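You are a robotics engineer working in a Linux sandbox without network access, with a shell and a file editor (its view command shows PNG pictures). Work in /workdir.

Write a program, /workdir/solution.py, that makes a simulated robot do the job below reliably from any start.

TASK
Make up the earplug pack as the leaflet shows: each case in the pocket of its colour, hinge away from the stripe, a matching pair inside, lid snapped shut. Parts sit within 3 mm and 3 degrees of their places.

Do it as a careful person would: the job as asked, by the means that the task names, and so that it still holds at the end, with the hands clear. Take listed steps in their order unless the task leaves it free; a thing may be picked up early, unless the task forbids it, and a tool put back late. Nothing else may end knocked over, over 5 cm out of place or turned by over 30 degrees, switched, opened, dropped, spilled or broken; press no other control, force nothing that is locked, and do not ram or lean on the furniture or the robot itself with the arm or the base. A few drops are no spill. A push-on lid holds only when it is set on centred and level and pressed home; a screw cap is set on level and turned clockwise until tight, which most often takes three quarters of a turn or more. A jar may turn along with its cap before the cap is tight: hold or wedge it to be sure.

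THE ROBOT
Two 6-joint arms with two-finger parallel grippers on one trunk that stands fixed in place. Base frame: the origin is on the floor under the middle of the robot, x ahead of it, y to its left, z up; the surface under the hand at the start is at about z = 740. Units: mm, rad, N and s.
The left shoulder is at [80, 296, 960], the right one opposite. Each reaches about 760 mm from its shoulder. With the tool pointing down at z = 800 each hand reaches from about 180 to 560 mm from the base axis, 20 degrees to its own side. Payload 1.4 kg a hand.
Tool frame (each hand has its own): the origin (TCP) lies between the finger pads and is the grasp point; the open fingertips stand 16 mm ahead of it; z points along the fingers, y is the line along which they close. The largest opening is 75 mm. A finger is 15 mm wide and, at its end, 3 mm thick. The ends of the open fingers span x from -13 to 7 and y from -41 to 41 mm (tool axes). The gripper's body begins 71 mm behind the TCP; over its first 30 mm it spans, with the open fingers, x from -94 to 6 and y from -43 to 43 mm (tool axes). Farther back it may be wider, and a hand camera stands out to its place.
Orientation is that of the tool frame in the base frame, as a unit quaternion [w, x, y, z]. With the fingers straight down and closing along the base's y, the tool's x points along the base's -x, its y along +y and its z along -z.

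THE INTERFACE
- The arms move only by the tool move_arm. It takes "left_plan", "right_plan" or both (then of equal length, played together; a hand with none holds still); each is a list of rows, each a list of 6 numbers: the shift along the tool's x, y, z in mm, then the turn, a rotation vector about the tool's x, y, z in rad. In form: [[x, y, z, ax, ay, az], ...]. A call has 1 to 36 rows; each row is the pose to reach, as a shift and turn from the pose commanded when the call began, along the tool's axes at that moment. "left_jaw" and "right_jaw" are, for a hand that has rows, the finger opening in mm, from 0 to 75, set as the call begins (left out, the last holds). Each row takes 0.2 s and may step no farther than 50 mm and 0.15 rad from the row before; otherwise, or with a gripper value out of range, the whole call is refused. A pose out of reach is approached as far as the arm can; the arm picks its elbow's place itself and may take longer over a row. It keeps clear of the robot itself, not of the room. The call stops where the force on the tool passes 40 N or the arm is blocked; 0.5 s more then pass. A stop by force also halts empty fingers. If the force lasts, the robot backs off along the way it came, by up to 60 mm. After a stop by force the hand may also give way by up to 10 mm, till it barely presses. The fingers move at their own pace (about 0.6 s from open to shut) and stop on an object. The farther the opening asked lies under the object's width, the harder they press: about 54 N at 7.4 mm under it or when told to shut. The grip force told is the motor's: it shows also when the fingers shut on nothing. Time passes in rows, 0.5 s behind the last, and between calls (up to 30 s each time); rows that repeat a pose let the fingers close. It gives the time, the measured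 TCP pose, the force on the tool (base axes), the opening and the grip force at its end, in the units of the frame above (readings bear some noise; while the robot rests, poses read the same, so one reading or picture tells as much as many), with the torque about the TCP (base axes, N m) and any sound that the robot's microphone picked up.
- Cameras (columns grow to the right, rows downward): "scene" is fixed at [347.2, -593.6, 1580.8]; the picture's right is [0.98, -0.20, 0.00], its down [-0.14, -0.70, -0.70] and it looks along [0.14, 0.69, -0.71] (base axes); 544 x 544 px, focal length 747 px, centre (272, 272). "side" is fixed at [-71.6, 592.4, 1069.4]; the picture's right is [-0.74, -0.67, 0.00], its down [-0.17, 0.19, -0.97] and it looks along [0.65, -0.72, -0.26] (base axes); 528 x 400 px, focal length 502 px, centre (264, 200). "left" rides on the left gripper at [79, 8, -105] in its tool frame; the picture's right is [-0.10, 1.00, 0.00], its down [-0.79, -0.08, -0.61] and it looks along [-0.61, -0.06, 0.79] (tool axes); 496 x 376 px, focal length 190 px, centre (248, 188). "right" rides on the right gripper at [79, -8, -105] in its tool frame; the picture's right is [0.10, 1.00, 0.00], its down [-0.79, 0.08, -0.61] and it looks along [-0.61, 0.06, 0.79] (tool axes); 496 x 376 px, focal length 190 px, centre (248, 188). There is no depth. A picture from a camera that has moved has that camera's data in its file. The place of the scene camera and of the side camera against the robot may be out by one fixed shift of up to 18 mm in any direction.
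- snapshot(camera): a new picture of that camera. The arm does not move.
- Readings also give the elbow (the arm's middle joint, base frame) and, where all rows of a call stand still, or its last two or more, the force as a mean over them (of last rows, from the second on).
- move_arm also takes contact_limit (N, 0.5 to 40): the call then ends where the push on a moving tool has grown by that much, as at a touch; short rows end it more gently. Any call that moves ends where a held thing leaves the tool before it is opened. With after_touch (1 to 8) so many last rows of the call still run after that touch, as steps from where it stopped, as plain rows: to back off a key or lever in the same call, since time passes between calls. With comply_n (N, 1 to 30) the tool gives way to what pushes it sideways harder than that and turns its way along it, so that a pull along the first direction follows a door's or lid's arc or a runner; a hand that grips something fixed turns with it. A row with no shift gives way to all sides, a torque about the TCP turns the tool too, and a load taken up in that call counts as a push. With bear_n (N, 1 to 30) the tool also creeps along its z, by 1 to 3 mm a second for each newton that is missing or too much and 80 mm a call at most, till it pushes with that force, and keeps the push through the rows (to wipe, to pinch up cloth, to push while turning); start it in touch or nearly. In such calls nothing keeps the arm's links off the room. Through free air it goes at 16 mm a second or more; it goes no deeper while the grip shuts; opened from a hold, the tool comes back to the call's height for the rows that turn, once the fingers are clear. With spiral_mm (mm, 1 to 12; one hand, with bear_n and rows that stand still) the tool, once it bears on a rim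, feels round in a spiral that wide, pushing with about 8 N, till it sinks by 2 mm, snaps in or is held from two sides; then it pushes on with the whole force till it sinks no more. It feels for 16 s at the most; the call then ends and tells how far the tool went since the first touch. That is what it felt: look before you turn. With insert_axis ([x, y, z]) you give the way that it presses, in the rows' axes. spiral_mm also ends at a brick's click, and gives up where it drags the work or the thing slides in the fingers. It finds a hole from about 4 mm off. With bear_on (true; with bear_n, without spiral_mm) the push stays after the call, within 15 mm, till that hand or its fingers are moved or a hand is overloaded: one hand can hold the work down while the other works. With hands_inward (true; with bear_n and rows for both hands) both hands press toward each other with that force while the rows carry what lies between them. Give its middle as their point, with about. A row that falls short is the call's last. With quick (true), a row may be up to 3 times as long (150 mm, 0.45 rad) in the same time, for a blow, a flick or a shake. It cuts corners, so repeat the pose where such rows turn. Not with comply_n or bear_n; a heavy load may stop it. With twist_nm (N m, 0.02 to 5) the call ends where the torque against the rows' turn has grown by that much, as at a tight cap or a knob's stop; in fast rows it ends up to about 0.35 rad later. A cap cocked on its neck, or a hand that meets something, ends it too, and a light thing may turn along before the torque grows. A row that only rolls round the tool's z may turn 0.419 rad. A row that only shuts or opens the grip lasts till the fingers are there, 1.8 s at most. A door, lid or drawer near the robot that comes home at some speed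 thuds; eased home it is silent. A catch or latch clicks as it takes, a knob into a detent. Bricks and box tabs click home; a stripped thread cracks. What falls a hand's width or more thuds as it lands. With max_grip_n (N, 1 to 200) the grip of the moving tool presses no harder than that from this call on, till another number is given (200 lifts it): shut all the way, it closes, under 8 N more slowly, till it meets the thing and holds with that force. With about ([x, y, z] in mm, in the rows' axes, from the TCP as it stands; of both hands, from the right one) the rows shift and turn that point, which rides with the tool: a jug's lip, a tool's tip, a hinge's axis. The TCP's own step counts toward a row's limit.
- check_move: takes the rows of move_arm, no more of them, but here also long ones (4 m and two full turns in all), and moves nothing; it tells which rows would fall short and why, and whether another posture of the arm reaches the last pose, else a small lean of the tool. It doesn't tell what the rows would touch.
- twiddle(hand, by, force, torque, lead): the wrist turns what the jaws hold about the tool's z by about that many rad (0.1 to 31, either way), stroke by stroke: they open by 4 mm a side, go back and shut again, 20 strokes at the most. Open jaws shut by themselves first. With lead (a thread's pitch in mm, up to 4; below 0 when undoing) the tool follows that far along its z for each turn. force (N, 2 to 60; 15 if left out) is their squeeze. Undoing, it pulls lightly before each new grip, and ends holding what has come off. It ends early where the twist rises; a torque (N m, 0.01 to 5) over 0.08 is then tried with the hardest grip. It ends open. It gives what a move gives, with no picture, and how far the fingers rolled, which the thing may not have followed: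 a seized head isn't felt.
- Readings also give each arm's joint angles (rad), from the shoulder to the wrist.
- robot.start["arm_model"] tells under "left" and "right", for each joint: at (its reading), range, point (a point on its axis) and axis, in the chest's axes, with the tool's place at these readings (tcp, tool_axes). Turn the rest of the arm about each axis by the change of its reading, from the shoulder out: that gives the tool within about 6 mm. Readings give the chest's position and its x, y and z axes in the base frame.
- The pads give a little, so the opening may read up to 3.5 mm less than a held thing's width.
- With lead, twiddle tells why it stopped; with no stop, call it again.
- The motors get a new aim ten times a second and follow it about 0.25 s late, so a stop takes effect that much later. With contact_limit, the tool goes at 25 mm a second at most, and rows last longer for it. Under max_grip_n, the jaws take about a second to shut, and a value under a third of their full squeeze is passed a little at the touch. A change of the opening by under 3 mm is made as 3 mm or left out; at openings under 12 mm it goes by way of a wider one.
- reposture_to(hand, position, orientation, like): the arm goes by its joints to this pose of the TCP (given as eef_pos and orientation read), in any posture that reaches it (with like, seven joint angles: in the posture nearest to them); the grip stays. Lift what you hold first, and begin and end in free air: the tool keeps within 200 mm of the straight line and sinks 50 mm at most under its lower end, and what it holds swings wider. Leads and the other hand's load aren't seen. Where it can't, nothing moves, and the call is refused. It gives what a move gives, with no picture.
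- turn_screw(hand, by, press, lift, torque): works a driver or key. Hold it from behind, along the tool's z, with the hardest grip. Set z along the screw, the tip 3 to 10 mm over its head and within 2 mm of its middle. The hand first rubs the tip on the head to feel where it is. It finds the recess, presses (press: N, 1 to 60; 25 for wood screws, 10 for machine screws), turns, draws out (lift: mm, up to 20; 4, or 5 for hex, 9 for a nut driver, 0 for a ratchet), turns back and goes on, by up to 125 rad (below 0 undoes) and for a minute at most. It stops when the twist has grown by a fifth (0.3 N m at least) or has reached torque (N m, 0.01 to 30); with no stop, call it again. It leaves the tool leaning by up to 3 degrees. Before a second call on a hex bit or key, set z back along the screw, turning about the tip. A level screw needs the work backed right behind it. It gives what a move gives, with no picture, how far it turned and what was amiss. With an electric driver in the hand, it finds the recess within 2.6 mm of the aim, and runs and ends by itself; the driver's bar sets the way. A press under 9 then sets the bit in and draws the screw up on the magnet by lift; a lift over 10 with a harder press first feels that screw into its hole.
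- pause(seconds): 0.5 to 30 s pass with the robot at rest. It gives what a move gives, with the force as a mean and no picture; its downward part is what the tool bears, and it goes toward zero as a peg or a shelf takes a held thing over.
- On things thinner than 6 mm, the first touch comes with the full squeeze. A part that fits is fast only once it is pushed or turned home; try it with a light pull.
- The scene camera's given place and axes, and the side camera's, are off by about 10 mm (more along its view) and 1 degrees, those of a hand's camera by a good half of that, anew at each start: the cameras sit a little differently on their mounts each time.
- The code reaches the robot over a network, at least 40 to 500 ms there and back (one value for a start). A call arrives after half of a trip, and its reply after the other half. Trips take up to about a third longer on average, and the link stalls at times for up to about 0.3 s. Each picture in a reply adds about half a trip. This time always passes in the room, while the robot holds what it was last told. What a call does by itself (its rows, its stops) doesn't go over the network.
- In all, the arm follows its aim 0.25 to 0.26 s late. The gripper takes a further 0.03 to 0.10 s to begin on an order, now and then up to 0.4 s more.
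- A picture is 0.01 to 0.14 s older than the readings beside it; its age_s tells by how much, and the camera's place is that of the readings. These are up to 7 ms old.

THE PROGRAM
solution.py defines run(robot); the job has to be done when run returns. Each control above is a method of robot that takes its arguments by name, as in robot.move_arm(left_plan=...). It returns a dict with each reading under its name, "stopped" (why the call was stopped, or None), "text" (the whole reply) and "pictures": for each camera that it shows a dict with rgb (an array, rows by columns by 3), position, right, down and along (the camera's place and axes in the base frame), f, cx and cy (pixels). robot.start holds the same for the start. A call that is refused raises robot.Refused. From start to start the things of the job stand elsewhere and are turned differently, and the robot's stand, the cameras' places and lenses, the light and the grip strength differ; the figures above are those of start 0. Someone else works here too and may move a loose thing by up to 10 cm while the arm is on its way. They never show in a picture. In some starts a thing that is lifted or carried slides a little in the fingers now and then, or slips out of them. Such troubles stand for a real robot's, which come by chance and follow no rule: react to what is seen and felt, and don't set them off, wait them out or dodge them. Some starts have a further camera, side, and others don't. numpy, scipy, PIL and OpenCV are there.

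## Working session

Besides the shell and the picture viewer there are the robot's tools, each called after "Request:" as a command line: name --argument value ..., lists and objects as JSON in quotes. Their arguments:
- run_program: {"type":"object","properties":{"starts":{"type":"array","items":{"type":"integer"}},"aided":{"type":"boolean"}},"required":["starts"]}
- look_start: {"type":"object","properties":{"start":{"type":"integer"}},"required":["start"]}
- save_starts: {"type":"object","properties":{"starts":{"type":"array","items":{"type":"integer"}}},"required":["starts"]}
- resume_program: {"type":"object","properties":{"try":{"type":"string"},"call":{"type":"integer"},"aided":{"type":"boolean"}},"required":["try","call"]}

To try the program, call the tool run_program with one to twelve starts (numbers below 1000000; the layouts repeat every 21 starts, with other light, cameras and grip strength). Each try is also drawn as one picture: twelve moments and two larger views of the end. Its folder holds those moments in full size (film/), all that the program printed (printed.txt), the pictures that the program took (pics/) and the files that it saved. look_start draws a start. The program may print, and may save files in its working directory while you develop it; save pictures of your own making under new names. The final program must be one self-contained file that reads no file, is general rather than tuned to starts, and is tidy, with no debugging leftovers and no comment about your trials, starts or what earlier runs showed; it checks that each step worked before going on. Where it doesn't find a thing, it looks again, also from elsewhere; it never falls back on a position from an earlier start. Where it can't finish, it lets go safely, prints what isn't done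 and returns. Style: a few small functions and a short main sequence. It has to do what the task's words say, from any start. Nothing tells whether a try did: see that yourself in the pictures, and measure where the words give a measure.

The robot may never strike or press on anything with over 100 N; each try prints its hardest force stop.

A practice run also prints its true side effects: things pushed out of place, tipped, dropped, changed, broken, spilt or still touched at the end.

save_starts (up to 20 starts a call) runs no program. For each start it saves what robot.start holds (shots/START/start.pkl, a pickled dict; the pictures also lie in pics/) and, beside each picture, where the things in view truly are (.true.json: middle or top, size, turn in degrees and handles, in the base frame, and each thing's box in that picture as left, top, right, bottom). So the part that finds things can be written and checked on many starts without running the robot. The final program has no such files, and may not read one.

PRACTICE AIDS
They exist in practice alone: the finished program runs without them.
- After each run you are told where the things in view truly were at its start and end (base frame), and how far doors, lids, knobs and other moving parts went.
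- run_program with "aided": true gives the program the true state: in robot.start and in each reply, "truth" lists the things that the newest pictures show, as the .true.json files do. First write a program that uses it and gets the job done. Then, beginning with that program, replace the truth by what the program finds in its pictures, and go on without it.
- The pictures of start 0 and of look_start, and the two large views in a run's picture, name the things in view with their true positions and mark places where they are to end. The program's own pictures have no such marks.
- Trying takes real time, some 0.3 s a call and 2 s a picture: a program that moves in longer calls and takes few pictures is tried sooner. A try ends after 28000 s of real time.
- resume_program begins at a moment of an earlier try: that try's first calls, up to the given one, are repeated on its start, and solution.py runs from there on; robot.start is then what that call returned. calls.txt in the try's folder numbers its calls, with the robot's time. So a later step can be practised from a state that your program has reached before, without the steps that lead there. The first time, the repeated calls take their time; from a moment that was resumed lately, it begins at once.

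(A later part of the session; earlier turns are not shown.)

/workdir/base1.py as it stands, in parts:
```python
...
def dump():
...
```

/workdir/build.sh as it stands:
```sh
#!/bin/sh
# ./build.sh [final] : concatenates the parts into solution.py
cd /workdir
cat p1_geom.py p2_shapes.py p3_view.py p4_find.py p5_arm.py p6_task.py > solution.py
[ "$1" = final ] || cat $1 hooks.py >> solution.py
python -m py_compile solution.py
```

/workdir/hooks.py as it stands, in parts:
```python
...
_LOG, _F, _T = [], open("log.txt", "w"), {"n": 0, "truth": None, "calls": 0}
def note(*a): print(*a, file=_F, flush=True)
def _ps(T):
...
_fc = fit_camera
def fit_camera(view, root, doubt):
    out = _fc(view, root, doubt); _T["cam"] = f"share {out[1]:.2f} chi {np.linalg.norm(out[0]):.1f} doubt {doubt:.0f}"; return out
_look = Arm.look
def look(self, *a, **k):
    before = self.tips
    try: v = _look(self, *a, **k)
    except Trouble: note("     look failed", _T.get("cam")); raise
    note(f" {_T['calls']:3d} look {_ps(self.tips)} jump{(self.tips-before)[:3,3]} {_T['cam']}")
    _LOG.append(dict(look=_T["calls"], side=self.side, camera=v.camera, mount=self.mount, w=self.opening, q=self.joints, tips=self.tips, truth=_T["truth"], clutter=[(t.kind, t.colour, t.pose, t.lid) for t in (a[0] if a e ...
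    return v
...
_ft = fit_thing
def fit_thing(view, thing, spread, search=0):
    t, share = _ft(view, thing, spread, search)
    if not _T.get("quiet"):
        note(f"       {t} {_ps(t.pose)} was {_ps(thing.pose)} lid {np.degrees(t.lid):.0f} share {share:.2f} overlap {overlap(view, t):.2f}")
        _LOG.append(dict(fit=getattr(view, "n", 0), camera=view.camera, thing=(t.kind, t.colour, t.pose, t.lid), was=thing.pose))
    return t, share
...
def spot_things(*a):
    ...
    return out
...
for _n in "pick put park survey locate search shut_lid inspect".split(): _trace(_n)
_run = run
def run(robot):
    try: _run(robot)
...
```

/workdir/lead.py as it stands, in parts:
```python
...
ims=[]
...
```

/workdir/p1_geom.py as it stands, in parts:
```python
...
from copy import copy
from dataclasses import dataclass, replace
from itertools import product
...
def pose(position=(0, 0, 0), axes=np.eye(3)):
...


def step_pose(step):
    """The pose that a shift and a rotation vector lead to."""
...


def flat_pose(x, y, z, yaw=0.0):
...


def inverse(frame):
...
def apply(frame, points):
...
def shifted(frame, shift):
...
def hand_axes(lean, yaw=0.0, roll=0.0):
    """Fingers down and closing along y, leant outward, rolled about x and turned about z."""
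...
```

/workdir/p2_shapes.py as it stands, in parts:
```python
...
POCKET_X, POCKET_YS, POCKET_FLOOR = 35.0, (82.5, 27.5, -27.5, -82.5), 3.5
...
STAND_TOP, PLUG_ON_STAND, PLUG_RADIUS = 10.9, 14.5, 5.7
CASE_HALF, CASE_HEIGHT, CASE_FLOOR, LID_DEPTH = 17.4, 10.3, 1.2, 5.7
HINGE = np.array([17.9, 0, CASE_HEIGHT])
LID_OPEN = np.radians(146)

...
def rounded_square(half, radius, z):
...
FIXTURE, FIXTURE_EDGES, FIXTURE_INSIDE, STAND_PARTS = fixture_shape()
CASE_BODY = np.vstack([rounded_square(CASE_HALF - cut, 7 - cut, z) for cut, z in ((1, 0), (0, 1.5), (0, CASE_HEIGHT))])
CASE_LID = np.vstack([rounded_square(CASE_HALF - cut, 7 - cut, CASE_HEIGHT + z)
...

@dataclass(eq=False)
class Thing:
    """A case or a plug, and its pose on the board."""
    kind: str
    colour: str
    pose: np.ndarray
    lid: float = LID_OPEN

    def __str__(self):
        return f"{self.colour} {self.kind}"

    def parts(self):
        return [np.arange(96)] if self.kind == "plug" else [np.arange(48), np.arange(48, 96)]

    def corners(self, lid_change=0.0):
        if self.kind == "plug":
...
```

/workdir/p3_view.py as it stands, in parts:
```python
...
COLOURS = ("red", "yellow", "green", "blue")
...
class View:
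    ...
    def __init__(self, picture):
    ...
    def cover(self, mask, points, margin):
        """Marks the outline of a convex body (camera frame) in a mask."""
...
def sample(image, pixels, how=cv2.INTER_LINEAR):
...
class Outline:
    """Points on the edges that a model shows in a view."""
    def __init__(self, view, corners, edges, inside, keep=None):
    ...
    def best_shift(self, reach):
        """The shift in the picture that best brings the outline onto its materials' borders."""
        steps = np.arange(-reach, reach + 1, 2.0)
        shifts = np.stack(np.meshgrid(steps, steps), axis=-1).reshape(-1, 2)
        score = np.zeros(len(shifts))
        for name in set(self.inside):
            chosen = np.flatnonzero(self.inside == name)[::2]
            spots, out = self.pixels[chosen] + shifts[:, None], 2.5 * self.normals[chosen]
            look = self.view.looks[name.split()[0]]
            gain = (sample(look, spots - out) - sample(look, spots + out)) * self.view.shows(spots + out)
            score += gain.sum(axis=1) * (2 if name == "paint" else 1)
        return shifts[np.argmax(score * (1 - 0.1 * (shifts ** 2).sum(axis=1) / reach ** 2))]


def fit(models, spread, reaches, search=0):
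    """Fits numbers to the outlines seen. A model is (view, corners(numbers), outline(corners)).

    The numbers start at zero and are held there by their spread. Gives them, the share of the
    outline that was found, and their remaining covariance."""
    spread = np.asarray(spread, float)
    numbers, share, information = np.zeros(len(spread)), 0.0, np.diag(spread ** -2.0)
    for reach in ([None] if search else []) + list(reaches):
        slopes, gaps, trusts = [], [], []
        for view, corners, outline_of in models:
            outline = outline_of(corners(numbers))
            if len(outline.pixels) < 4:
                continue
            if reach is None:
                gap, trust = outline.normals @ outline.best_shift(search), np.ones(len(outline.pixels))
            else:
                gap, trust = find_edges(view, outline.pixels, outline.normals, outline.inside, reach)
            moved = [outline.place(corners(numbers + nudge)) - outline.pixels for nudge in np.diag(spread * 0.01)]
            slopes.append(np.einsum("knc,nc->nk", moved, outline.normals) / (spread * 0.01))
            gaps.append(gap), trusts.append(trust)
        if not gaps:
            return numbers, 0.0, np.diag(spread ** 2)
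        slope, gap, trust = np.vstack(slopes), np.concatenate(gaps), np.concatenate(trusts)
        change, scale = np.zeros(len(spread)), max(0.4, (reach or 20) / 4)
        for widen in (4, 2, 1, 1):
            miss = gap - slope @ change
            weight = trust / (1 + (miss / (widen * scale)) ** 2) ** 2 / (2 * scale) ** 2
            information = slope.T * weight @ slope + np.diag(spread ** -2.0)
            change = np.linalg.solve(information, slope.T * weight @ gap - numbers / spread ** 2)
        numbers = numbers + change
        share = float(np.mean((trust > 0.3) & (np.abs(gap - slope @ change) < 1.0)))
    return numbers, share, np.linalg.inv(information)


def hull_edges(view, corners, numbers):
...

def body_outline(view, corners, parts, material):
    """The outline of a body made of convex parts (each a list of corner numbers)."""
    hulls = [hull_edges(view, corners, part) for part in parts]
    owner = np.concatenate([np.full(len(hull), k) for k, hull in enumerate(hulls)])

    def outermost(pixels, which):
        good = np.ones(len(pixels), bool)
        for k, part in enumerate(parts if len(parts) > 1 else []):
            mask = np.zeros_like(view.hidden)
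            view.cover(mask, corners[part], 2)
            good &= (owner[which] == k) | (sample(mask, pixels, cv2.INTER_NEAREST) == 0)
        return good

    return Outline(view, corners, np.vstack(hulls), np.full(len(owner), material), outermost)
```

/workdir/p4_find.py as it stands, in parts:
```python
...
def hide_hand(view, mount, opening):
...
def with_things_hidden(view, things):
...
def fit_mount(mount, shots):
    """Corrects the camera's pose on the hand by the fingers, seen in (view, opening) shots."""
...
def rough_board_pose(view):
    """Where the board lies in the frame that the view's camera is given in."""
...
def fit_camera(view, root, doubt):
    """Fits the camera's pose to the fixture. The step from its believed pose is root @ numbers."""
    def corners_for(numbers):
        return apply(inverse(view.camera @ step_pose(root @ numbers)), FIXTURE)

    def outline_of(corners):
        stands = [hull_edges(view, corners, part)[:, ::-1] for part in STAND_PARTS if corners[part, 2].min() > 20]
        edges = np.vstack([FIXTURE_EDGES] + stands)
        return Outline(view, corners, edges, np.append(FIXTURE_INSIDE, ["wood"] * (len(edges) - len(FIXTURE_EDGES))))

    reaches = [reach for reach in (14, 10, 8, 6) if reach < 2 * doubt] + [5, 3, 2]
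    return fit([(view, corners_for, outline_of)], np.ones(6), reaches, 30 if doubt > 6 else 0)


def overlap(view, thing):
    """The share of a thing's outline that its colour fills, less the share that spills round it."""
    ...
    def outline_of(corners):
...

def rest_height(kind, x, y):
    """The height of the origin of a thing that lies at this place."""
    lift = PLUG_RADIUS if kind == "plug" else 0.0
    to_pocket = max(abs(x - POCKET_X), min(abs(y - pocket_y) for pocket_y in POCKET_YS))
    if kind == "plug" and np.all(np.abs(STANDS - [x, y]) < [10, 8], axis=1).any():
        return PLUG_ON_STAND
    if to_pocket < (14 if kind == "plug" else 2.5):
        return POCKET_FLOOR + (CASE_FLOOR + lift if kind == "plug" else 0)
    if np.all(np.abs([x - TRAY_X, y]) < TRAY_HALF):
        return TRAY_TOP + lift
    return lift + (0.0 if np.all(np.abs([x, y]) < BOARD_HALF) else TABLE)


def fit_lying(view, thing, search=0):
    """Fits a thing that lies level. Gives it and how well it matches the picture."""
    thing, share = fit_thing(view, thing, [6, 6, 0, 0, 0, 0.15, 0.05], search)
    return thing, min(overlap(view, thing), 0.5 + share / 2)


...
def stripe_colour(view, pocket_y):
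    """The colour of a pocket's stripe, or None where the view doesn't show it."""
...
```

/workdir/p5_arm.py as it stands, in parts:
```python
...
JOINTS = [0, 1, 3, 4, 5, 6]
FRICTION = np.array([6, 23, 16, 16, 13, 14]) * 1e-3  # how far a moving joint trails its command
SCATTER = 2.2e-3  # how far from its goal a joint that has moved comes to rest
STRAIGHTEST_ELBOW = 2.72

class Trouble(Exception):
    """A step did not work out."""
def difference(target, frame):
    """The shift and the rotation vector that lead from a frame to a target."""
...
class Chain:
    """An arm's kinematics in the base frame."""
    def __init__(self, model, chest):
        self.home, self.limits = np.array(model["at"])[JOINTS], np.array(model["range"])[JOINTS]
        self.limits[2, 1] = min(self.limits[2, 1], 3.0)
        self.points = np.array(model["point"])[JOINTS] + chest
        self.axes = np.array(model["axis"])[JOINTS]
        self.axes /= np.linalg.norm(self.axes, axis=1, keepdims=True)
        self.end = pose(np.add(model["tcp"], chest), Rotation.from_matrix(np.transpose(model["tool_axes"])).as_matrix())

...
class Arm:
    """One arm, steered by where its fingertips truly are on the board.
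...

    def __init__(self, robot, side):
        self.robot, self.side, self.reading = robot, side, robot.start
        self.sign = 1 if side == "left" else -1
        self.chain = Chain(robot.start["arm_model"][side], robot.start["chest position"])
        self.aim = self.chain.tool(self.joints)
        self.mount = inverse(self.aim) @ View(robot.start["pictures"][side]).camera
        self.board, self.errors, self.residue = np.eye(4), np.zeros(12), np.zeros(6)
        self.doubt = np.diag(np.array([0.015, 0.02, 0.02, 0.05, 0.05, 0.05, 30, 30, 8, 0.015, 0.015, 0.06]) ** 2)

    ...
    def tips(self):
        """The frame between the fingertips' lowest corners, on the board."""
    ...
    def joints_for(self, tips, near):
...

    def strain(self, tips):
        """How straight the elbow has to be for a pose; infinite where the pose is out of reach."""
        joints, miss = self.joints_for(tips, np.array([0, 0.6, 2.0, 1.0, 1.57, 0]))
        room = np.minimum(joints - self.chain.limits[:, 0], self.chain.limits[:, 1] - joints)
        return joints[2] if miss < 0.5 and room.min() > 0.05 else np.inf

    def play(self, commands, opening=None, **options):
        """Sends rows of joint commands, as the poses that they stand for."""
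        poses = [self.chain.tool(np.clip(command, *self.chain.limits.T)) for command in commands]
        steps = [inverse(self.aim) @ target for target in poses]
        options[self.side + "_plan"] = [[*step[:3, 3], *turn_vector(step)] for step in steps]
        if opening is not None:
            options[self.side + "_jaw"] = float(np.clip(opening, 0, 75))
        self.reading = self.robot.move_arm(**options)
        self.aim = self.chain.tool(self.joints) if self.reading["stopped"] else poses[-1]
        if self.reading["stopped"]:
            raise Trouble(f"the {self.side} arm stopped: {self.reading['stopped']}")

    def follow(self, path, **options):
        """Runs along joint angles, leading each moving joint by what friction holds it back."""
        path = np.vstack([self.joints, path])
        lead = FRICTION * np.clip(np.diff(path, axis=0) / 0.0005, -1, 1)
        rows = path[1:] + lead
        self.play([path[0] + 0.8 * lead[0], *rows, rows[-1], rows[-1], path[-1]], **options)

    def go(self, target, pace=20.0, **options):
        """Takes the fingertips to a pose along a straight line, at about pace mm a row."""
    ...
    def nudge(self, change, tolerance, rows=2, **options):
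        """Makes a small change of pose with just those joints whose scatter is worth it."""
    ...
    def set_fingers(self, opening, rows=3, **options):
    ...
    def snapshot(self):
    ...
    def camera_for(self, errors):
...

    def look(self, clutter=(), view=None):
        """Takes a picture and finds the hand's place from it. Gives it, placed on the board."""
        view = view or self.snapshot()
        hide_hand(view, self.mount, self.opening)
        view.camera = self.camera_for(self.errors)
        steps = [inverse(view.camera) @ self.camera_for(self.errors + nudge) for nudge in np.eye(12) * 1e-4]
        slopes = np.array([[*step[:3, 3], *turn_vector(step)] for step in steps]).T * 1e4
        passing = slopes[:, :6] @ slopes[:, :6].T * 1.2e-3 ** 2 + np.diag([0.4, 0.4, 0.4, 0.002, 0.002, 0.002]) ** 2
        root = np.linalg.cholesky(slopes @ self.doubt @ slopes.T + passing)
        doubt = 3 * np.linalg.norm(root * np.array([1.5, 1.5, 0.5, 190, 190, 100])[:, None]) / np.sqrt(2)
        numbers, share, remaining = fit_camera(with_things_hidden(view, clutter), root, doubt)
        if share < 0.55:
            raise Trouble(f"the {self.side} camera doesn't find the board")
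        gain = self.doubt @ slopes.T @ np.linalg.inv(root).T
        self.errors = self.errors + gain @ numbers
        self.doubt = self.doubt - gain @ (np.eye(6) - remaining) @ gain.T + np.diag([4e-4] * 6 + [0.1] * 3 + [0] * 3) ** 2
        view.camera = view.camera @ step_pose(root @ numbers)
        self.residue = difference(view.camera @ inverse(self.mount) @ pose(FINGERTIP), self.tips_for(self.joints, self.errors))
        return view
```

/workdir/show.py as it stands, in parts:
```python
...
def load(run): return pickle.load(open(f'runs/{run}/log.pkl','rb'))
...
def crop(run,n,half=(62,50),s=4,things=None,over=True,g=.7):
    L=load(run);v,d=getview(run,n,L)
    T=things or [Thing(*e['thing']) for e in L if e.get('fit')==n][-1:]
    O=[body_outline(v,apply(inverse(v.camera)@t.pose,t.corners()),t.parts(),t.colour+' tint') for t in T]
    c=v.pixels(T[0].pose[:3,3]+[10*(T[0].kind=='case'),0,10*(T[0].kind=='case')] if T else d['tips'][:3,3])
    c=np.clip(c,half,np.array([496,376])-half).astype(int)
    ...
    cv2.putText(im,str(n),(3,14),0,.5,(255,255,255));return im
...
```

```bash
cd /workdir
python - <<'EOF'
import re
def sub(f,a,b,n=1):
    s=open(f).read(); assert a in s,(f,a); open(f,'w').write(s.replace(a,b) if n==0 else s.replace(a,b,n))
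# shapes
s=open('p2_shapes.py').read()
i=s.index('CASE_BODY =');j=s.index('PLUG = ')
s=s[:i]+'''TRAY_PART = np.unique(FIXTURE_EDGES[FIXTURE_INSIDE != "wood"])

# The coloured core of a case (its rims are nearly clear), then the lines where its light floors end.
CASE_BODY = np.vstack([rounded_square(16.9, 6.4, 1.5), rounded_square(15.6, 4.6, 11.3),
                       [(-17.5, -11, 10.25), (-17.5, 11, 10.25), (16.2, 9, 2), (16.2, -9, 2)]])
CASE_LID = np.vstack([rounded_square(17.1, 6.6, CASE_HEIGHT), rounded_square(17.1, 7.2, CASE_HEIGHT + 4.8),
                      [(-15.85, 9, CASE_HEIGHT + 5.5), (-15.85, -9, CASE_HEIGHT + 5.5)]])
CASE_LINES = np.array([(32, 33), (34, 35), (68, 69)])
'''+s[j:]
s=s.replace("[np.arange(48), np.arange(48, 96)]","[np.arange(32), np.arange(36, 68)]")
s+='''

@dataclass
class Scene:
    """What is known of the board: its things, its pockets' colours, and how its tray has shifted."""
    things: list = field(default_factory=list)
    pocket_ys: dict = field(default_factory=dict)
    tray: np.ndarray = field(default_factory=pose)

    def pocket(self, colour):
        return self.tray @ flat_pose(POCKET_X, self.pocket_ys[colour], POCKET_FLOOR)

    def find(self, kind, colour):
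        return [thing for thing in self.things if (thing.kind, thing.colour) == (kind, colour)]
'''
s=s.replace("CASE_FLOOR, LID_DEPTH = 17.4, 10.3, 1.2, 5.7","CASE_FLOOR, LID_DEPTH = 17.5, 10.3, 1.4, 5.7").replace("np.radians(146)","np.radians(146.8)")
open('p2_shapes.py','w').write(s)
sub('p1_geom.py','dataclass, replace','dataclass, field, replace')
# view
sub('p3_view.py','''        slopes, gaps, trusts = [], [], []''','''        slopes, gaps, trusts, worths = [], [], [], []''')
sub('p3_view.py','''            gaps.append(gap), trusts.append(trust)
''','''            gaps.append(gap), trusts.append(trust)
            worths.append(np.where(outline.inside == "light", 6.0 if (reach or 9) < 5 else 0.0, 1.0))
''')
sub('p3_view.py','weight = trust / (1 +','weight = trust * np.concatenate(worths) / (1 +')
sub('p3_view.py','''        for name in set(self.inside):
            chosen''','''        for name in set(self.inside) - {"light"}:
            chosen''')
s=open('p3_view.py').read();i=s.index('def body_outline')
s=s[:i]+'''def body_outline(view, corners, parts, material, lines=()):
    """The outline of a body made of convex parts (lists of corner numbers), and its light borders."""
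    hulls = [hull_edges(view, corners, part) for part in parts]
    owner = np.concatenate([np.full(len(hull), k) for k, hull in enumerate(hulls)] + [np.full(len(lines), -1)])

    def outermost(pixels, which):
        good = np.ones(len(pixels), bool)
        for k, part in enumerate(parts if len(parts) > 1 else []):
            mask = np.zeros_like(view.hidden)
            view.cover(mask, corners[part], 2)
            good &= np.isin(owner[which], (k, -1)) | (sample(mask, pixels, cv2.INTER_NEAREST) == 0)
        return good

    return Outline(view, corners, np.vstack(hulls + list(lines)), np.where(owner < 0, "light", material), outermost)
'''
open('p3_view.py','w').write(s)
# find
s=open('p4_find.py').read()
i=s.index('def fit_camera');j=s.index('    def outline_of(corners):\n        stands')
s=s[:i]+'''def tray_step(numbers):
    return flat_pose(numbers[0], numbers[1], 0, numbers[2])


def fit_camera(view, tray, root, doubt):
    """Fits six numbers for the camera (root makes a step of them) and three for the tray's shift."""
    def corners_for(numbers):
        corners = FIXTURE.copy()
        corners[TRAY_PART] = apply(tray @ tray_step(numbers[6:]), corners[TRAY_PART])
        return apply(inverse(view.camera @ step_pose(root @ numbers[:6])), corners)

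'''+s[j:]
s=s.replace("np.ones(6), reaches, 30","[1] * 6 + [0.3, 0.3, 0.002], reaches, 30")
i=s.index('def fit_thing');j=s.index('def rest_height')
s=s[:i]+'''def fit_thing(views, thing, spread, search=0):
    """Fits a thing's pose and lid; spread tells how far each may be off. Gives it and its share."""
    def model(view):
        start = inverse(view.camera) @ thing.pose
        x, y, z = inverse(start)[:3, 3]
        from_front = thing.kind == "case" and -x > abs(y) and z > 0.35 * np.hypot(x, y)
        lines = CASE_LINES[:3 if thing.lid > 2 else 2 if thing.lid > 1.2 else 0] if from_front else []
        return (view, lambda numbers: apply(start @ step_pose(numbers), thing.corners(numbers[6])),
                lambda corners: body_outline(view, corners, thing.parts(), thing.colour + " tint", lines))

    reaches = [6, 4, 3, 2] if search else [4, 3, 2]
    numbers, share, _ = fit([model(view) for view in views], np.maximum(spread, 1e-4), reaches, search)
    return replace(thing, pose=thing.pose @ step_pose(numbers), lid=thing.lid + numbers[6]), share


'''+s[j:]
s=s.replace("fit_thing(view, thing, [6, 6, 0, 0, 0, 0.15, 0.05], search)","fit_thing([view], thing, [6, 6, 0, 0, 0, 0.2, 0.005], search)")
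open('p4_find.py','w').write(s)
# arm
sub('p5_arm.py','''FRICTION = np.array([6, 23, 16, 16, 13, 14]) * 1e-3  # how far a moving joint trails its command
''','''# How far each joint trails its command, when turning backward and forward.
FRICTION = np.array([(6.5, 29, 17, 16, 11, 11), (6.5, 25, 15, 15, 13, 12)]) * 1e-3
''')
sub('p5_arm.py','STRAIGHTEST_ELBOW = 2.72','STRAIGHTEST_ELBOW = 0.62')
sub('p5_arm.py','''        self.limits[2, 1] = min(self.limits[2, 1], 3.0)
''','''        self.limits[2, 0] = 0.3
''')
sub('p5_arm.py','''    def __init__(self, robot, side):
        self.robot, self.side, self.reading = robot, side, robot.start
''','''    def __init__(self, robot, side, scene):
        self.robot, self.side, self.scene, self.reading = robot, side, scene, robot.start
        self.friction, self.parked = FRICTION.copy(), False
''')
s=open('p5_arm.py').read()
i=s.index('    def strain');j=s.index('    def play')
s=s[:i]+'''    def reaches(self, tips):
        joints, miss = self.joints_for(tips, np.array([0, 0.6, 1.5, 0.7, 1.57, 0]))
        room = np.minimum(joints - self.chain.limits[:, 0], self.chain.limits[:, 1] - joints)
        return miss < 0.5 and room.min() > 0.05 and joints[2] > STRAIGHTEST_ELBOW

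'''+s[j:]
i=s.index('    def follow');j=s.index('    def go')
s=s[:i]+'''    def follow(self, path, touching=False, **options):
        """Runs along joint angles, leading each moving joint by what friction holds it back."""
        path = np.vstack([self.joints, path])
        ways = np.clip(np.diff(path, axis=0) / 0.0003, -1, 1)
        lead = ways * np.where(ways > 0, self.friction[1], self.friction[0])
        rows = path[1:] + lead
        self.play([path[0] + 0.8 * lead[0], *rows, rows[-1], rows[-1], path[-1]], **options)
        short = np.clip((path[-1] - self.joints) * ways[-1], -0.008, 0.008) * (np.abs(ways[-1]) == 1) * (not touching)
        self.friction[(ways[-1] > 0) * 1, np.arange(6)] += 0.35 * short
        self.friction = np.clip(self.friction, 0.6 * FRICTION, 1.5 * FRICTION)

'''+s[j:]
s=s.replace("def look(self, clutter=(), view=None):","def look(self, view=None):")
s=s.replace("fit_camera(with_things_hidden(view, clutter), root, doubt)","fit_camera(with_things_hidden(view, self.scene.things), self.scene.tray, root, doubt)")
s=s.replace("        gain = self.doubt","        self.scene.tray = self.scene.tray @ tray_step(numbers[6:])\n        numbers, remaining = numbers[:6], remaining[:6, :6]\n        gain = self.doubt")
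s=s.replace("        self.reading = self.robot.move_arm(**options)\n","        self.reading, self.parked = self.robot.move_arm(**options), False\n")
open('p5_arm.py','w').write(s)
# hooks
sub('hooks.py','''def fit_camera(view, root, doubt):
    out = _fc(view, root, doubt); _T["cam"] = f"share {out[1]:.2f} chi {np.linalg.norm(out[0]):.1f} doubt {doubt:.0f}"''','''def fit_camera(view, tray, root, doubt):
    out = _fc(view, tray, root, doubt); _T["cam"] = f"sh {out[1]:.2f} chi {np.linalg.norm(out[0][:6]):.1f} tray{tray[:2,3]}"''')
sub('hooks.py',"for t in (a[0] if a else [])]","for t in self.scene.things], tray=self.scene.tray")
sub('hooks.py','''def fit_thing(view, thing, spread, search=0):
    t, share = _ft(view, thing, spread, search)
''','''def _true(t):
    T = [u for u in (_T["truth"] or {}) if isinstance(u, dict) and u["name"].endswith(t.kind)] if not isinstance(_T["truth"], dict) else []
    B = [u for u in (_T["truth"] or []) if u["name"] == "earplug board"]
    if B: _T["board"] = np.array(B[0]["centre"])
    if not T or "board" not in _T: return ""
    u = min(T, key=lambda u: np.linalg.norm(u["centre"] - _T["board"] - t.pose[:3, 3]))
    return f"TRUE {u['centre'] - _T['board'] - [0, 0, 5.2 * (t.kind == 'case')]} t{u['tilt']} y{u['yaw'] + 90:.0f}"
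def fit_thing(views, thing, spread, search=0):
    t, share = _ft(views, thing, spread, search); view = views[-1]
''')
sub('hooks.py','''was {_ps(thing.pose)} lid {np.degrees(t.lid):.0f} share {share:.2f} overlap {overlap(view, t):.2f}")''','''d{(t.pose-thing.pose)[:3,3]} lid {np.degrees(t.lid):.0f} sh {share:.2f} ov {overlap(view, t):.2f}", _true(t))''')
sub('hooks.py','''_run = run
''','''def checkpoint(arms):
    state = [{k: v for k, v in vars(a).items() if k not in ("robot", "scene", "chain")} for a in arms]
    sc = arms[0].scene
    pickle.dump((state, [vars(a.chain) for a in arms], [vars(t) for t in sc.things], sc.pocket_ys, sc.tray), open(f"state{_T['calls']}.pkl", "wb"))
    note("CHECKPOINT", _T["calls"])
def restore(robot, path):
    state, chains, things, ys, tray = pickle.load(open(path, "rb"))
    scene = Scene([Thing(**t) for t in things], ys, tray); arms = []
    for s, c in zip(state, chains):
        a = Arm.__new__(Arm); vars(a).update(s); a.robot, a.scene, a.chain = robot, scene, Chain.__new__(Chain); vars(a.chain).update(c); arms.append(a)
    return arms
_run = run
''')
sub('show.py',"t.colour+' tint') for t in T]","t.colour+' tint',CASE_LINES if t.kind=='case' else []) for t in T]")
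EOF
cat > p6_task.py <<'EOF'


# ---------------------------------------------------------------- picking and placing

TRAVEL = 50.0  # the fingertips' height on the way
GRIP_POINT = {"case": (-3.0, 0, 4.5), "plug": (-5.0, 0, -2.3)}
READY_OPENING = {"case": 47.0, "plug": 21.0}
WIDTH = {"case": 34.5, "plug": 11.0}
SQUEEZE = {"case": 15.0, "plug": 10.0}
PLUG_SLOTS = (6.7, -6.7)
DROP = {"case": 0.0, "plug": 5.5}


def limits(x, y, z, tilt=2.5, yaw=1.5):
    return np.array([x, y, z, *np.radians([tilt, tilt, yaw])])


def at_height(frame, z):
    return shifted(frame, [0, 0, z - frame[2, 3]])


def travel(arm, target, height=TRAVEL, **options):
    """Rises, then goes over to a pose above the target."""
    if arm.tips[2, 3] < height - 8:
        arm.go(at_height(arm.tips, height), pace=12)
    arm.go(at_height(target, height), **options)


def settle(arm, measure, tolerance, tries=6):
    """Corrects the hand until measure() gives a change within the tolerance."""
    for attempt in range(tries):
        change = measure()
        if np.all(np.abs(change) < tolerance * (1 + 0.15 * attempt)):
            return
        arm.nudge(change, tolerance)


def calibrate(arm):
    """Finds the camera's place on the hand and the board's place before the robot."""
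    arm.go(pose((480, 130 * arm.sign, 900), hand_axes(np.radians(10))), opening=45)
    shots = [(arm.snapshot(), arm.opening)]
    arm.set_fingers(75)
    view = arm.snapshot()
    arm.mount, share = fit_mount(arm.mount, shots + [(view, arm.opening)])
    view.camera = arm.camera_for(arm.errors)
    hide_hand(view, arm.mount, arm.opening)
    arm.board = rough_board_pose(view)
    return arm.look(view)


def park(arm):
    if not arm.parked:
        if arm.tips[2, 3] < TRAVEL - 8:
            arm.go(at_height(arm.tips, TRAVEL), pace=12)
        arm.go(inverse(arm.board) @ pose((340, 330 * arm.sign, 930), hand_axes(np.radians(10))), pace=25)
        arm.parked = True


def survey(arm):
    scene = arm.scene
    views = [calibrate(arm)]
    arm.go(pose((-10, 140 * arm.sign, 120), hand_axes(np.radians(12))))
    views.append(arm.look())
    scene.pocket_ys.update({stripe_colour(view, y): y for view in views for y in POCKET_YS})
    for kind, colour in product(("case", "plug"), COLOURS):
        scene.things += [thing for thing, _ in spot_things(views[1], kind, colour) if thing.pose[1, 3] * arm.sign > 0]
    park(arm)


def pick(arm, thing, grip):
    travel(arm, thing.pose @ grip, opening=READY_OPENING[thing.kind])

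    def measure():
        thing.pose = fit_lying(arm.look(), thing)[0].pose
        return difference(thing.pose @ grip, arm.tips)

    measure()
    arm.go(shifted(thing.pose @ grip, [0, 0, 1]), pace=10)
    settle(arm, measure, limits(2.5, 1, 1, yaw=2.5))
    offset = inverse(thing.pose) @ arm.tips
    held = inverse(pose(offset[:3, 3] * [1, 0, 1], hand_axes(np.arctan2(offset[0, 2], -offset[2, 2]))))
    arm.set_fingers(0, rows=6, max_grip_n=SQUEEZE[thing.kind])
    return held


def put(arm, thing, gripped, goal):
    travel(arm, goal() @ inverse(gripped))
    held = gripped

    def measure(lift):
        nonlocal held
        thing.pose = arm.tips @ held
        view = arm.look()
        thing.pose = fit_thing([view], replace(thing, pose=arm.tips @ gripped), [0.15, 0.3, 1.0, 0.003, 0.02, 0.02, 0.005])[0].pose
        held = inverse(arm.tips) @ thing.pose
        return difference(shifted(goal(), [0, 0, lift]) @ inverse(held), arm.tips)

    measure(0)
    arm.go(shifted(goal(), [0, 0, 9]) @ inverse(held), pace=10)
    if thing.kind == "case":
        settle(arm, lambda: measure(7), limits(0.8, 0.8, 2))
        arm.nudge(difference(goal() @ inverse(held), arm.tips), limits(0.7, 0.7, 1.5), rows=3, touching=True)
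        measure(0)
    else:
        settle(arm, lambda: measure(DROP["plug"]), limits(1.2, 0.7, 1))
    arm.set_fingers(arm.opening + (8 if thing.kind == "case" else 4))
    thing.pose = goal()
    views = [arm.look()]
    arm.go(at_height(arm.tips, TRAVEL), pace=10)
    views.append(arm.look())
    thing.pose = fit_thing(views, thing, [3, 3, 2, 0.05, 0.05, 0.1, 0.005])[0].pose


def plan(arms, thing, goal):
    """An arm, a grip and a target: the goal if one arm can bring the thing there, else a spot between."""
    spot = flat_pose(-55, 0, rest_height(thing.kind, -55, 0))
    arms = sorted(arms, key=lambda arm: -arm.sign * (thing.pose[1, 3] + goal[1, 3]))
    for target, lean, arm in product((goal, spot), (25, 30, 35), arms):
        grip = pose(GRIP_POINT[thing.kind], hand_axes(np.radians(lean)))
        if all(arm.reaches(at_height(place @ grip, z)) for place in (target, thing.pose) for z in (5, TRAVEL)):
            return arm, grip, target
    raise Trouble(f"no arm reaches the {thing}")


def bring(arms, thing, goal):
    for _ in range(2):
        final = goal()
        arm, grip, target = plan(arms, thing, final)
        for other in arms:
            if other is not arm:
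                park(other)
        put(arm, thing, pick(arm, thing, grip), goal if target is final else lambda: target)
        if target is final:
            return


def run(robot):
    import os
    DROP["plug"] = {"5": 5.5, "0": 3.0, "4": 0.5}[os.getcwd().split("start")[-1]]
    scene = Scene()
    arms = [Arm(robot, "left", scene), Arm(robot, "right", scene)]
    for arm in arms:
        survey(arm)
    for colour in COLOURS:
        bring(arms, scene.find("case", colour)[0], lambda: scene.pocket(colour))
    checkpoint(arms)
    for colour in COLOURS:
        for plug, slot in zip(scene.find("plug", colour), PLUG_SLOTS):
            bring(arms, plug, lambda: scene.pocket(colour) @ pose((0, slot, CASE_FLOOR + PLUG_RADIUS)))
    for arm in arms:
        park(arm)
    checkpoint(arms)
EOF
./build.sh && echo ok
```

```text
ok
```

Request:
run_program --starts '[5,0,4]' --aided true

```text
start 5: the program ran to its end; ended at 620 s after 339 calls; force stops 0; side effects: none; picture: runs/010_start5/film.png
truly, at the start (base frame, mm): tinted case middle [535.0, 195.0, 756.0], turned -90.0 degrees; silicone plug middle [438.0, -78.0, 766.0], turned -90.0 degrees; silicone plug middle [438.0, 186.0, 766.0], turned -90.0 degrees; tinted case middle [535.0, -205.0, 756.0], turned -90.0 degrees; silicone plug middle [438.0, 90.0, 766.0], turned -90.0 degrees; silicone plug middle [438.0, -174.0, 766.0], turned -90.0 degrees; tinted case middle [535.0, 265.0, 756.0], turned -90.0 degrees; silicone plug middle [438.0, 138.0, 766.0], turned -90.0 degrees; silicone plug middle [438.0, -30.0, 766.0], turned -90.0 degrees; tinted case middle [535.0, -135.0, 756.0], turned -90.0 degrees; silicone plug middle [438.0, -126.0, 766.0], turned -90.0 degrees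; silicone plug middle [438.0, 234.0, 766.0], turned -90.0 degrees; earplug board middle [510.0, 30.0, 751.0], turned -90.0 degrees; blue case lid middle [571.0, -135.0, 767.0], turned to 146.3 degrees (shut 0.0, open 170.0); pack tray middle [540.0, 30.0, 755.0], turned -90.0 degrees; yellow case lid middle [571.0, -205.0, 767.0], turned to 146.3 degrees (shut 0.0, open 170.0)
truly, at the end (base frame, mm): tinted case middle [552.0, 114.0, 762.0], turned -92.0 degrees; silicone plug middle [548.0, 107.0, 767.0], turned -94.0 degrees; silicone plug middle [549.0, 121.0, 764.0], turned -94.0 degrees; tinted case middle [547.0, 60.0, 760.0], turned -90.0 degrees; silicone plug middle [549.0, 68.0, 763.0], turned -91.0 degrees; silicone plug middle [546.0, 56.0, 763.0], turned -92.0 degrees; tinted case middle [545.0, 5.0, 760.0], turned -89.0 degrees; silicone plug middle [548.0, 13.0, 763.0], turned -90.0 degrees; silicone plug middle [544.0, -2.0, 763.0], turned -88.0 degrees; tinted case middle [547.0, -50.0, 760.0], turned -90.0 degrees; silicone plug middle [547.0, -60.0, 763.0], turned 174.0 degrees; silicone plug middle [549.0, -48.0, 763.0], turned -89.0 degrees; yellow pyjama top middle [480.0, -616.0, 768.0], its own corners (two of the hem, then the upper outer ends) [[417.0, -598.0, 742.0], [446.0, -685.0, 742.0], [476.0, -712.0, 741.0], [436.0, -533.0, 741.0]], the middle of its top edge [580.0, -636.0, 742.0], 20% lying open; red case lid middle [586.0, 113.0, 777.0], turned to 149.7 degrees (shut 0.0, open 170.0); folded pyjama top middle [678.0, -466.0, 782.0], turned 65.0 degrees; folded pyjama top middle [672.0, -470.0, 761.0], turned 63.0 degrees
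truly, parts that move: blue case lid turns from 0 (shut) to 170 (open) degrees: 146.3 at the start, 146.3 to 149.2 on the way, 149.2 at the end; yellow case lid turns from 0 (shut) to 170 (open) degrees: 146.3 at the start, 146.3 to 149 on the way, 149 at the end; red case lid turns from 0 (shut) to 170 (open) degrees: 146.3 at the start, 146.3 to 149.7 on the way, 149.7 at the end; green case lid turns from 0 (shut) to 170 (open) degrees: 146.3 at the start, 146.3 to 149.5 on the way, 149.5 at the end

start 0: the program ran to its end; ended at 20 s after 11 calls; force stops 0; side effects: none; picture: runs/010_start0/film.png
truly, at the start (base frame, mm): tinted case middle [535.0, 245.0, 756.0], turned -90.0 degrees; silicone plug middle [438.0, -28.0, 766.0], turned -90.0 degrees; silicone plug middle [438.0, 236.0, 766.0], turned -90.0 degrees; tinted case middle [535.0, -155.0, 756.0], turned -90.0 degrees; silicone plug middle [438.0, 140.0, 766.0], turned -90.0 degrees; silicone plug middle [438.0, -124.0, 766.0], turned -90.0 degrees; tinted case middle [535.0, 315.0, 756.0], turned -90.0 degrees; silicone plug middle [438.0, 188.0, 766.0], turned -90.0 degrees; silicone plug middle [438.0, 20.0, 766.0], turned -90.0 degrees; tinted case middle [535.0, -85.0, 756.0], turned -90.0 degrees; silicone plug middle [438.0, -76.0, 766.0], turned -90.0 degrees; silicone plug middle [438.0, 284.0, 766.0], turned -90.0 degrees; red case lid middle [571.0, 245.0, 767.0], turned to 146.3 degrees (shut 0.0, open 170.0); green case lid middle [571.0, 315.0, 767.0], turned to 146.3 degrees (shut 0.0, open 170.0); earplug board middle [510.0, 80.0, 751.0], turned -90.0 degrees; yellow pyjama top middle [480.0, -566.0, 768.0], its own corners (two of the hem, then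 the upper outer ends) [[417.0, -548.0, 742.0], [446.0, -635.0, 742.0], [476.0, -662.0, 741.0], [436.0, -483.0, 741.0]], the middle of its top edge [580.0, -586.0, 742.0], 20% lying open
truly, at the end (base frame, mm): tinted case middle [535.0, 245.0, 756.0], turned -90.0 degrees; silicone plug middle [438.0, -28.0, 766.0], turned -90.0 degrees; silicone plug middle [438.0, 236.0, 766.0], turned -90.0 degrees; tinted case middle [535.0, -155.0, 756.0], turned -90.0 degrees; silicone plug middle [438.0, 140.0, 766.0], turned -90.0 degrees; silicone plug middle [438.0, -124.0, 766.0], turned -90.0 degrees; tinted case middle [535.0, 315.0, 756.0], turned -90.0 degrees; silicone plug middle [438.0, 188.0, 766.0], turned -90.0 degrees; silicone plug middle [438.0, 20.0, 766.0], turned -90.0 degrees; tinted case middle [535.0, -85.0, 756.0], turned -90.0 degrees; silicone plug middle [438.0, -76.0, 766.0], turned -90.0 degrees; silicone plug middle [438.0, 284.0, 766.0], turned -90.0 degrees; yellow case lid middle [571.0, -155.0, 767.0], turned to 146.3 degrees (shut 0.0, open 170.0); blue case lid middle [571.0, -85.0, 767.0], turned to 146.3 degrees (shut 0.0, open 170.0); pack tray middle [540.0, 80.0, 755.0], turned -90.0 degrees; earplug board middle [510.0, 80.0, 751.0], turned -90.0 degrees
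truly, parts that move: red case lid turns from 0 (shut) to 170 (open) degrees: 146.3 at the start, 146.3 to 146.3 on the way, 146.3 at the end; green case lid turns from 0 (shut) to 170 (open) degrees: 146.3 at the start, 146.3 to 146.3 on the way, 146.3 at the end; yellow case lid turns from 0 (shut) to 170 (open) degrees: 146.3 at the start, 146.3 to 146.3 on the way, 146.3 at the end; blue case lid turns from 0 (shut) to 170 (open) degrees: 146.3 at the start, 146.3 to 146.3 on the way, 146.3 at the end
t recent call last):
  File "solution.py", line 940, in run
    try: _run(robot)
         ~~~~^^^^^^^
  File "solution.py", line 854, in run
    survey(arm)
    ~~~~~~^^^^^
  File "solution.py", line 923, in g
    try: return f(*a, **k)
                ~^^^^^^^^^
  File "solution.py", line 773, in survey
    arm.go(pose((-10, 140 * arm.sign, 120), hand_axes(np.radians(12))))
    ~~~~~~^^^^^^^^^^^^^^^^^^^^^^^^^^^^^^^^^^^^^^^^^^^^^^^^^^^^^^^^^^^^^
  File "solution.py", line 668, in go
    raise Trouble(f"the {self.side} arm can't reach there")
<run_path>.Trouble: the right arm can't reach there

start 4: the program ran to its end; ended at 235 s after 168 calls; force stops 0; side effects: none; picture: runs/010_start4/film.png
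truly, at the start (base frame, mm): tinted case middle [535.0, 95.0, 756.0], turned -90.0 degrees; silicone plug middle [438.0, -178.0, 766.0], turned -90.0 degrees; silicone plug middle [438.0, 86.0, 766.0], turned -90.0 degrees; tinted case middle [535.0, -305.0, 756.0], turned -90.0 degrees; silicone plug middle [438.0, -10.0, 766.0], turned -90.0 degrees; silicone plug middle [438.0, -274.0, 766.0], turned -90.0 degrees; tinted case middle [535.0, 165.0, 756.0], turned -90.0 degrees; silicone plug middle [438.0, 38.0, 766.0], turned -90.0 degrees; silicone plug middle [438.0, -130.0, 766.0], turned -90.0 degrees; tinted case middle [535.0, -235.0, 756.0], turned -90.0 degrees; silicone plug middle [438.0, -226.0, 766.0], turned -90.0 degrees; silicone plug middle [438.0, 134.0, 766.0], turned -90.0 degrees; earplug board middle [510.0, -70.0, 751.0], turned -90.0 degrees; blue case lid middle [571.0, -235.0, 767.0], turned to 146.3 degrees (shut 0.0, open 170.0); pack tray middle [540.0, -70.0, 755.0], turned -90.0 degrees; yellow case lid middle [571.0, -305.0, 767.0], turned to 146.3 degrees (shut 0.0, open 170.0)
truly, at the end (base frame, mm): tinted case middle [546.0, 14.0, 760.0], turned -90.0 degrees; silicone plug middle [437.0, -180.0, 766.0], turned -86.0 degrees; silicone plug middle [546.0, 18.0, 763.0], turned -87.0 degrees; tinted case middle [546.0, -42.0, 760.0], turned -90.0 degrees; silicone plug middle [438.0, -10.0, 766.0], turned -90.0 degrees; silicone plug middle [438.0, -274.0, 766.0], turned -89.0 degrees; tinted case middle [545.0, -97.0, 760.0], turned -91.0 degrees; silicone plug middle [438.0, 38.0, 766.0], turned -90.0 degrees; silicone plug middle [438.0, -130.0, 766.0], turned -89.0 degrees; tinted case middle [545.0, -152.0, 760.0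], turned -90.0 degrees; silicone plug middle [438.0, -226.0, 766.0], turned -89.0 degrees; silicone plug middle [438.0, 134.0, 766.0], turned -90.0 degrees; earplug board middle [510.0, -70.0, 751.0], turned -90.0 degrees; blue case lid middle [581.0, -152.0, 771.0], turned to 147.1 degrees (shut 0.0, open 170.0); pack tray middle [540.0, -70.0, 755.0], turned -90.0 degrees; green case lid middle [581.0, -97.0, 771.0], turned to 147.6 degrees (shut 0.0, open 170.0)
truly, parts that move: blue case lid turns from 0 (shut) to 170 (open) degrees: 146.3 at the start, 146.3 to 147.1 on the way, 147.1 at the end; yellow case lid turns from 0 (shut) to 170 (open) degrees: 146.3 at the start, 146.3 to 146.9 on the way, 146.9 at the end; green case lid turns from 0 (shut) to 170 (open) degrees: 146.3 at the start, 146.3 to 147.6 on the way, 147.6 at the end; red case lid turns from 0 (shut) to 170 (open) degrees: 146.3 at the start, 146.3 to 147.2 on the way, 147.2 at the end
on.py", line 654, in follow
    self.play([path[0] + 0.8 * lead[0], *rows, rows[-1], rows[-1], path[-1]], **options)
    ~~~~~~~~~^^^^^^^^^^^^^^^^^^^^^^^^^^^^^^^^^^^^^^^^^^^^^^^^^^^^^^^^^^^^^^^^^^^^^^^^^^^
  File "solution.py", line 877, in play
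    try: _play(self, commands, opening, **o)
         ~~~~~^^^^^^^^^^^^^^^^^^^^^^^^^^^^^^
  File "solution.py", line 646, in play
    raise Trouble(f"the {self.side} arm stopped: {self.reading['stopped']}")
<run_path>.Trouble: the right arm stopped: stopped in row 4 (right hand): the held thing left the tool; the commanded pose is now the measured one
```

```bash
cd /workdir && cat runs/010_start0/log.txt | cut -c1-150 | grep -v spot | sed -n 8,16p; echo; awk '/^PICK left red case/,/^PARK/' runs/010_start5/log.txt | cut -c1-165 | head -60
```

```text
   7 l 13r (-170.1,279.0,181.2|r0.1 p10.6 y-3.0) dq[-381 -632  609   60  -79 -431] miss[-1 10 -2  3  1 -1] w74.9 F[-2  0  0] 
SURVEY right
   8 r 23r (479.0,-130.1,899.3|r-0.0 p9.5 y-0.3) dq[ 825  667 -606 -222   56  809] miss[  1  -6   7 -10   2  -4] w45.1 F[1 0 0] 
  10 r 3r (479.5,-130.9,899.1|r-0.1 p9.5 y-0.4) dq[0 0 0 0 0 0] miss[ 2 -2  3 -2  0  0] w74.9 F[-4 -1 -1] 
  11 look (-31.8,-204.7,150.2|r-0.1 p14.0 y2.3) jump[-11.8  -2.5   2.1] sh 0.92 chi 1.7 tray[ 0.  -0.1]
TROUBLE in survey the right arm can't reach there
Traceback (most recent call last):
  File "solution.py", line 940, in run
    try: _run(robot)

PICK left red case (-3.0,0.0,4.5|r0.0 p25.0 y-0.0)
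  15 l 18r (23.8,165.1,51.1|r-0.1 p25.1 y-0.8) dq[ 399  576 -262 -566  143  462] miss[ 1 -3 10 -5  1 -2] w47.0 F[1 0 0] 
  16 look (24.1,164.0,50.8|r0.0 p25.0 y-1.0) jump[ 0.3 -1.  -0.3] sh 0.96 chi 0.8 tray[-0.2 -0.1]
       red case (25.3,165.3,0.0|r-0.0 p-0.0 y-0.8) d[ 0.1 -0.   0. ] lid 147 sh 0.87 ov 0.91 TRUE [ 25.  165.   -0.2] t0 y0
  17 l 9r (20.4,164.9,5.4|r0.1 p24.7 y-1.0) dq[  -2   79   60 -138    0    1] miss[-2  2 -3 -4  0  1] w47.0 F[-2  0  0] 
  18 look (20.7,165.1,5.4|r0.1 p24.7 y-0.9) jump[ 0.4  0.1 -0. ] sh 0.93 chi 0.5 tray[-0. -0.]
       red case (24.9,165.9,-0.0|r-0.0 p-0.0 y-1.2) d[-0.4  0.6 -0. ] lid 147 sh 0.87 ov 0.90 TRUE [ 25.  165.   -0.2] t0 y0
  19 l 6r (20.9,166.0,5.4|r0.1 p24.7 y-0.8) dq[0 0 0 0 0 0] miss[2 0 0 0 0 0] w34.2 F[ 0 -1  0] 
PUT left red case (-1.5,0.0,6.7|r0.0 p-24.7 y-0.0)
  20 l 8r (19.5,165.4,47.6|r0.1 p24.4 y-0.9) dq[  0 -84 -48 133   0   0] miss[-2 -4 -1  0  0  0] w34.2 F[-2  1 -1] 
  21 l 9r (29.7,79.6,49.5|r-0.1 p24.5 y-0.2) dq[ 161  135 -255  134   71  164] miss[-5 -4  5 -4  3 -2] w34.2 F[1 0 1] 
  22 look (30.2,79.9,49.7|r-0.0 p24.6 y-0.3) jump[0.5 0.3 0.2] sh 0.96 chi 0.7 tray[-0.2  0.1]
       red case (34.4,79.9,44.3|r-0.0 p0.3 y-0.2) d[ 0. -0.  0.] lid 147 sh 0.85 ov 0.84 TRUE [35.  80.  43.8] t0 y0
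  23 l 8r (32.0,80.9,18.7|r-0.2 p25.0 y-0.1) dq[  -4   44   55 -104    2   -2] miss[-1 -2  7 -2  2 -2] w34.2 F[-3  1 -1] 
  24 look (31.7,80.0,18.5|r-0.1 p25.0 y-0.3) jump[-0.3 -0.9 -0.1] sh 0.93 chi 1.5 tray[-0.   0.1]
       red case (35.9,80.0,13.0|r-0.1 p-0.0 y-0.3) d[-0.   0.  -0.1] lid 147 sh 0.75 ov 0.79 TRUE [36.  80.  12.8] t1 y0
  25 l 6r (31.2,82.3,17.2|r0.5 p24.8 y-0.1) dq[ 0  7  0  0 11 -5] miss[ 0  4  1 -4  1 -3] w34.2 F[-8  3  1] 
  26 look (31.8,81.9,17.8|r0.4 p24.9 y-0.1) jump[ 0.6 -0.4  0.6] sh 0.93 chi 1.2 tray[0.1 0.2]
       red case (36.0,81.9,12.5|r0.4 p-0.1 y0.0) d[ 0. -0.  0.] lid 147 sh 0.72 ov 0.79 TRUE [36.  82.  12.8] t0 y0
  27 l 7r (35.9,79.6,13.9|r0.1 p25.7 y-0.6) dq[  0  19   0 -11   0  -8] miss[-1  7  2 14  2 -1] w34.2 F[-5  1  2] 
  28 look (35.8,80.6,13.2|r0.3 p25.6 y-0.5) jump[-0.1  1.1 -0.8] sh 0.95 chi 1.0 tray[0.1 0.3]
       red case (40.0,80.6,7.7|r0.3 p-0.7 y-0.4) d[ 0.   0.  -0.1] lid 147 sh 0.75 ov 0.76 TRUE [40.  81.   7.8] t1 y-1
  29 l 3r (36.0,80.6,13.6|r0.3 p25.6 y-0.5) dq[0 0 0 0 0 0] miss[ 0  0  2 -2  0  0] w42.2 F[-2  0 -1] 
  30 look (35.5,80.8,13.1|r0.4 p25.5 y-0.5) jump[-0.5  0.2 -0.6] sh 0.94 chi 1.2 tray[0.1 0.3]
  31 l 8r (35.9,80.7,48.2|r0.5 p25.1 y-0.5) dq[  0 -58 -48 107   0   0] miss[  0 -11  15 -10   0   0] w42.2 F[ 2 -2 -1] 
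  32 look (35.9,80.7,48.1|r0.5 p25.1 y-0.5) jump[ 0. -0. -0.] sh 0.95 chi 0.9 tray[0.2 0.3]
       red case (40.4,80.8,-0.1|r0.3 p-8.3 y-1.0) d[ 5.2 -1.9 -3.6] lid 147 sh 0.47 ov 0.69 TRUE [39.  81.   6.8] t4 y-1
PARK left
```

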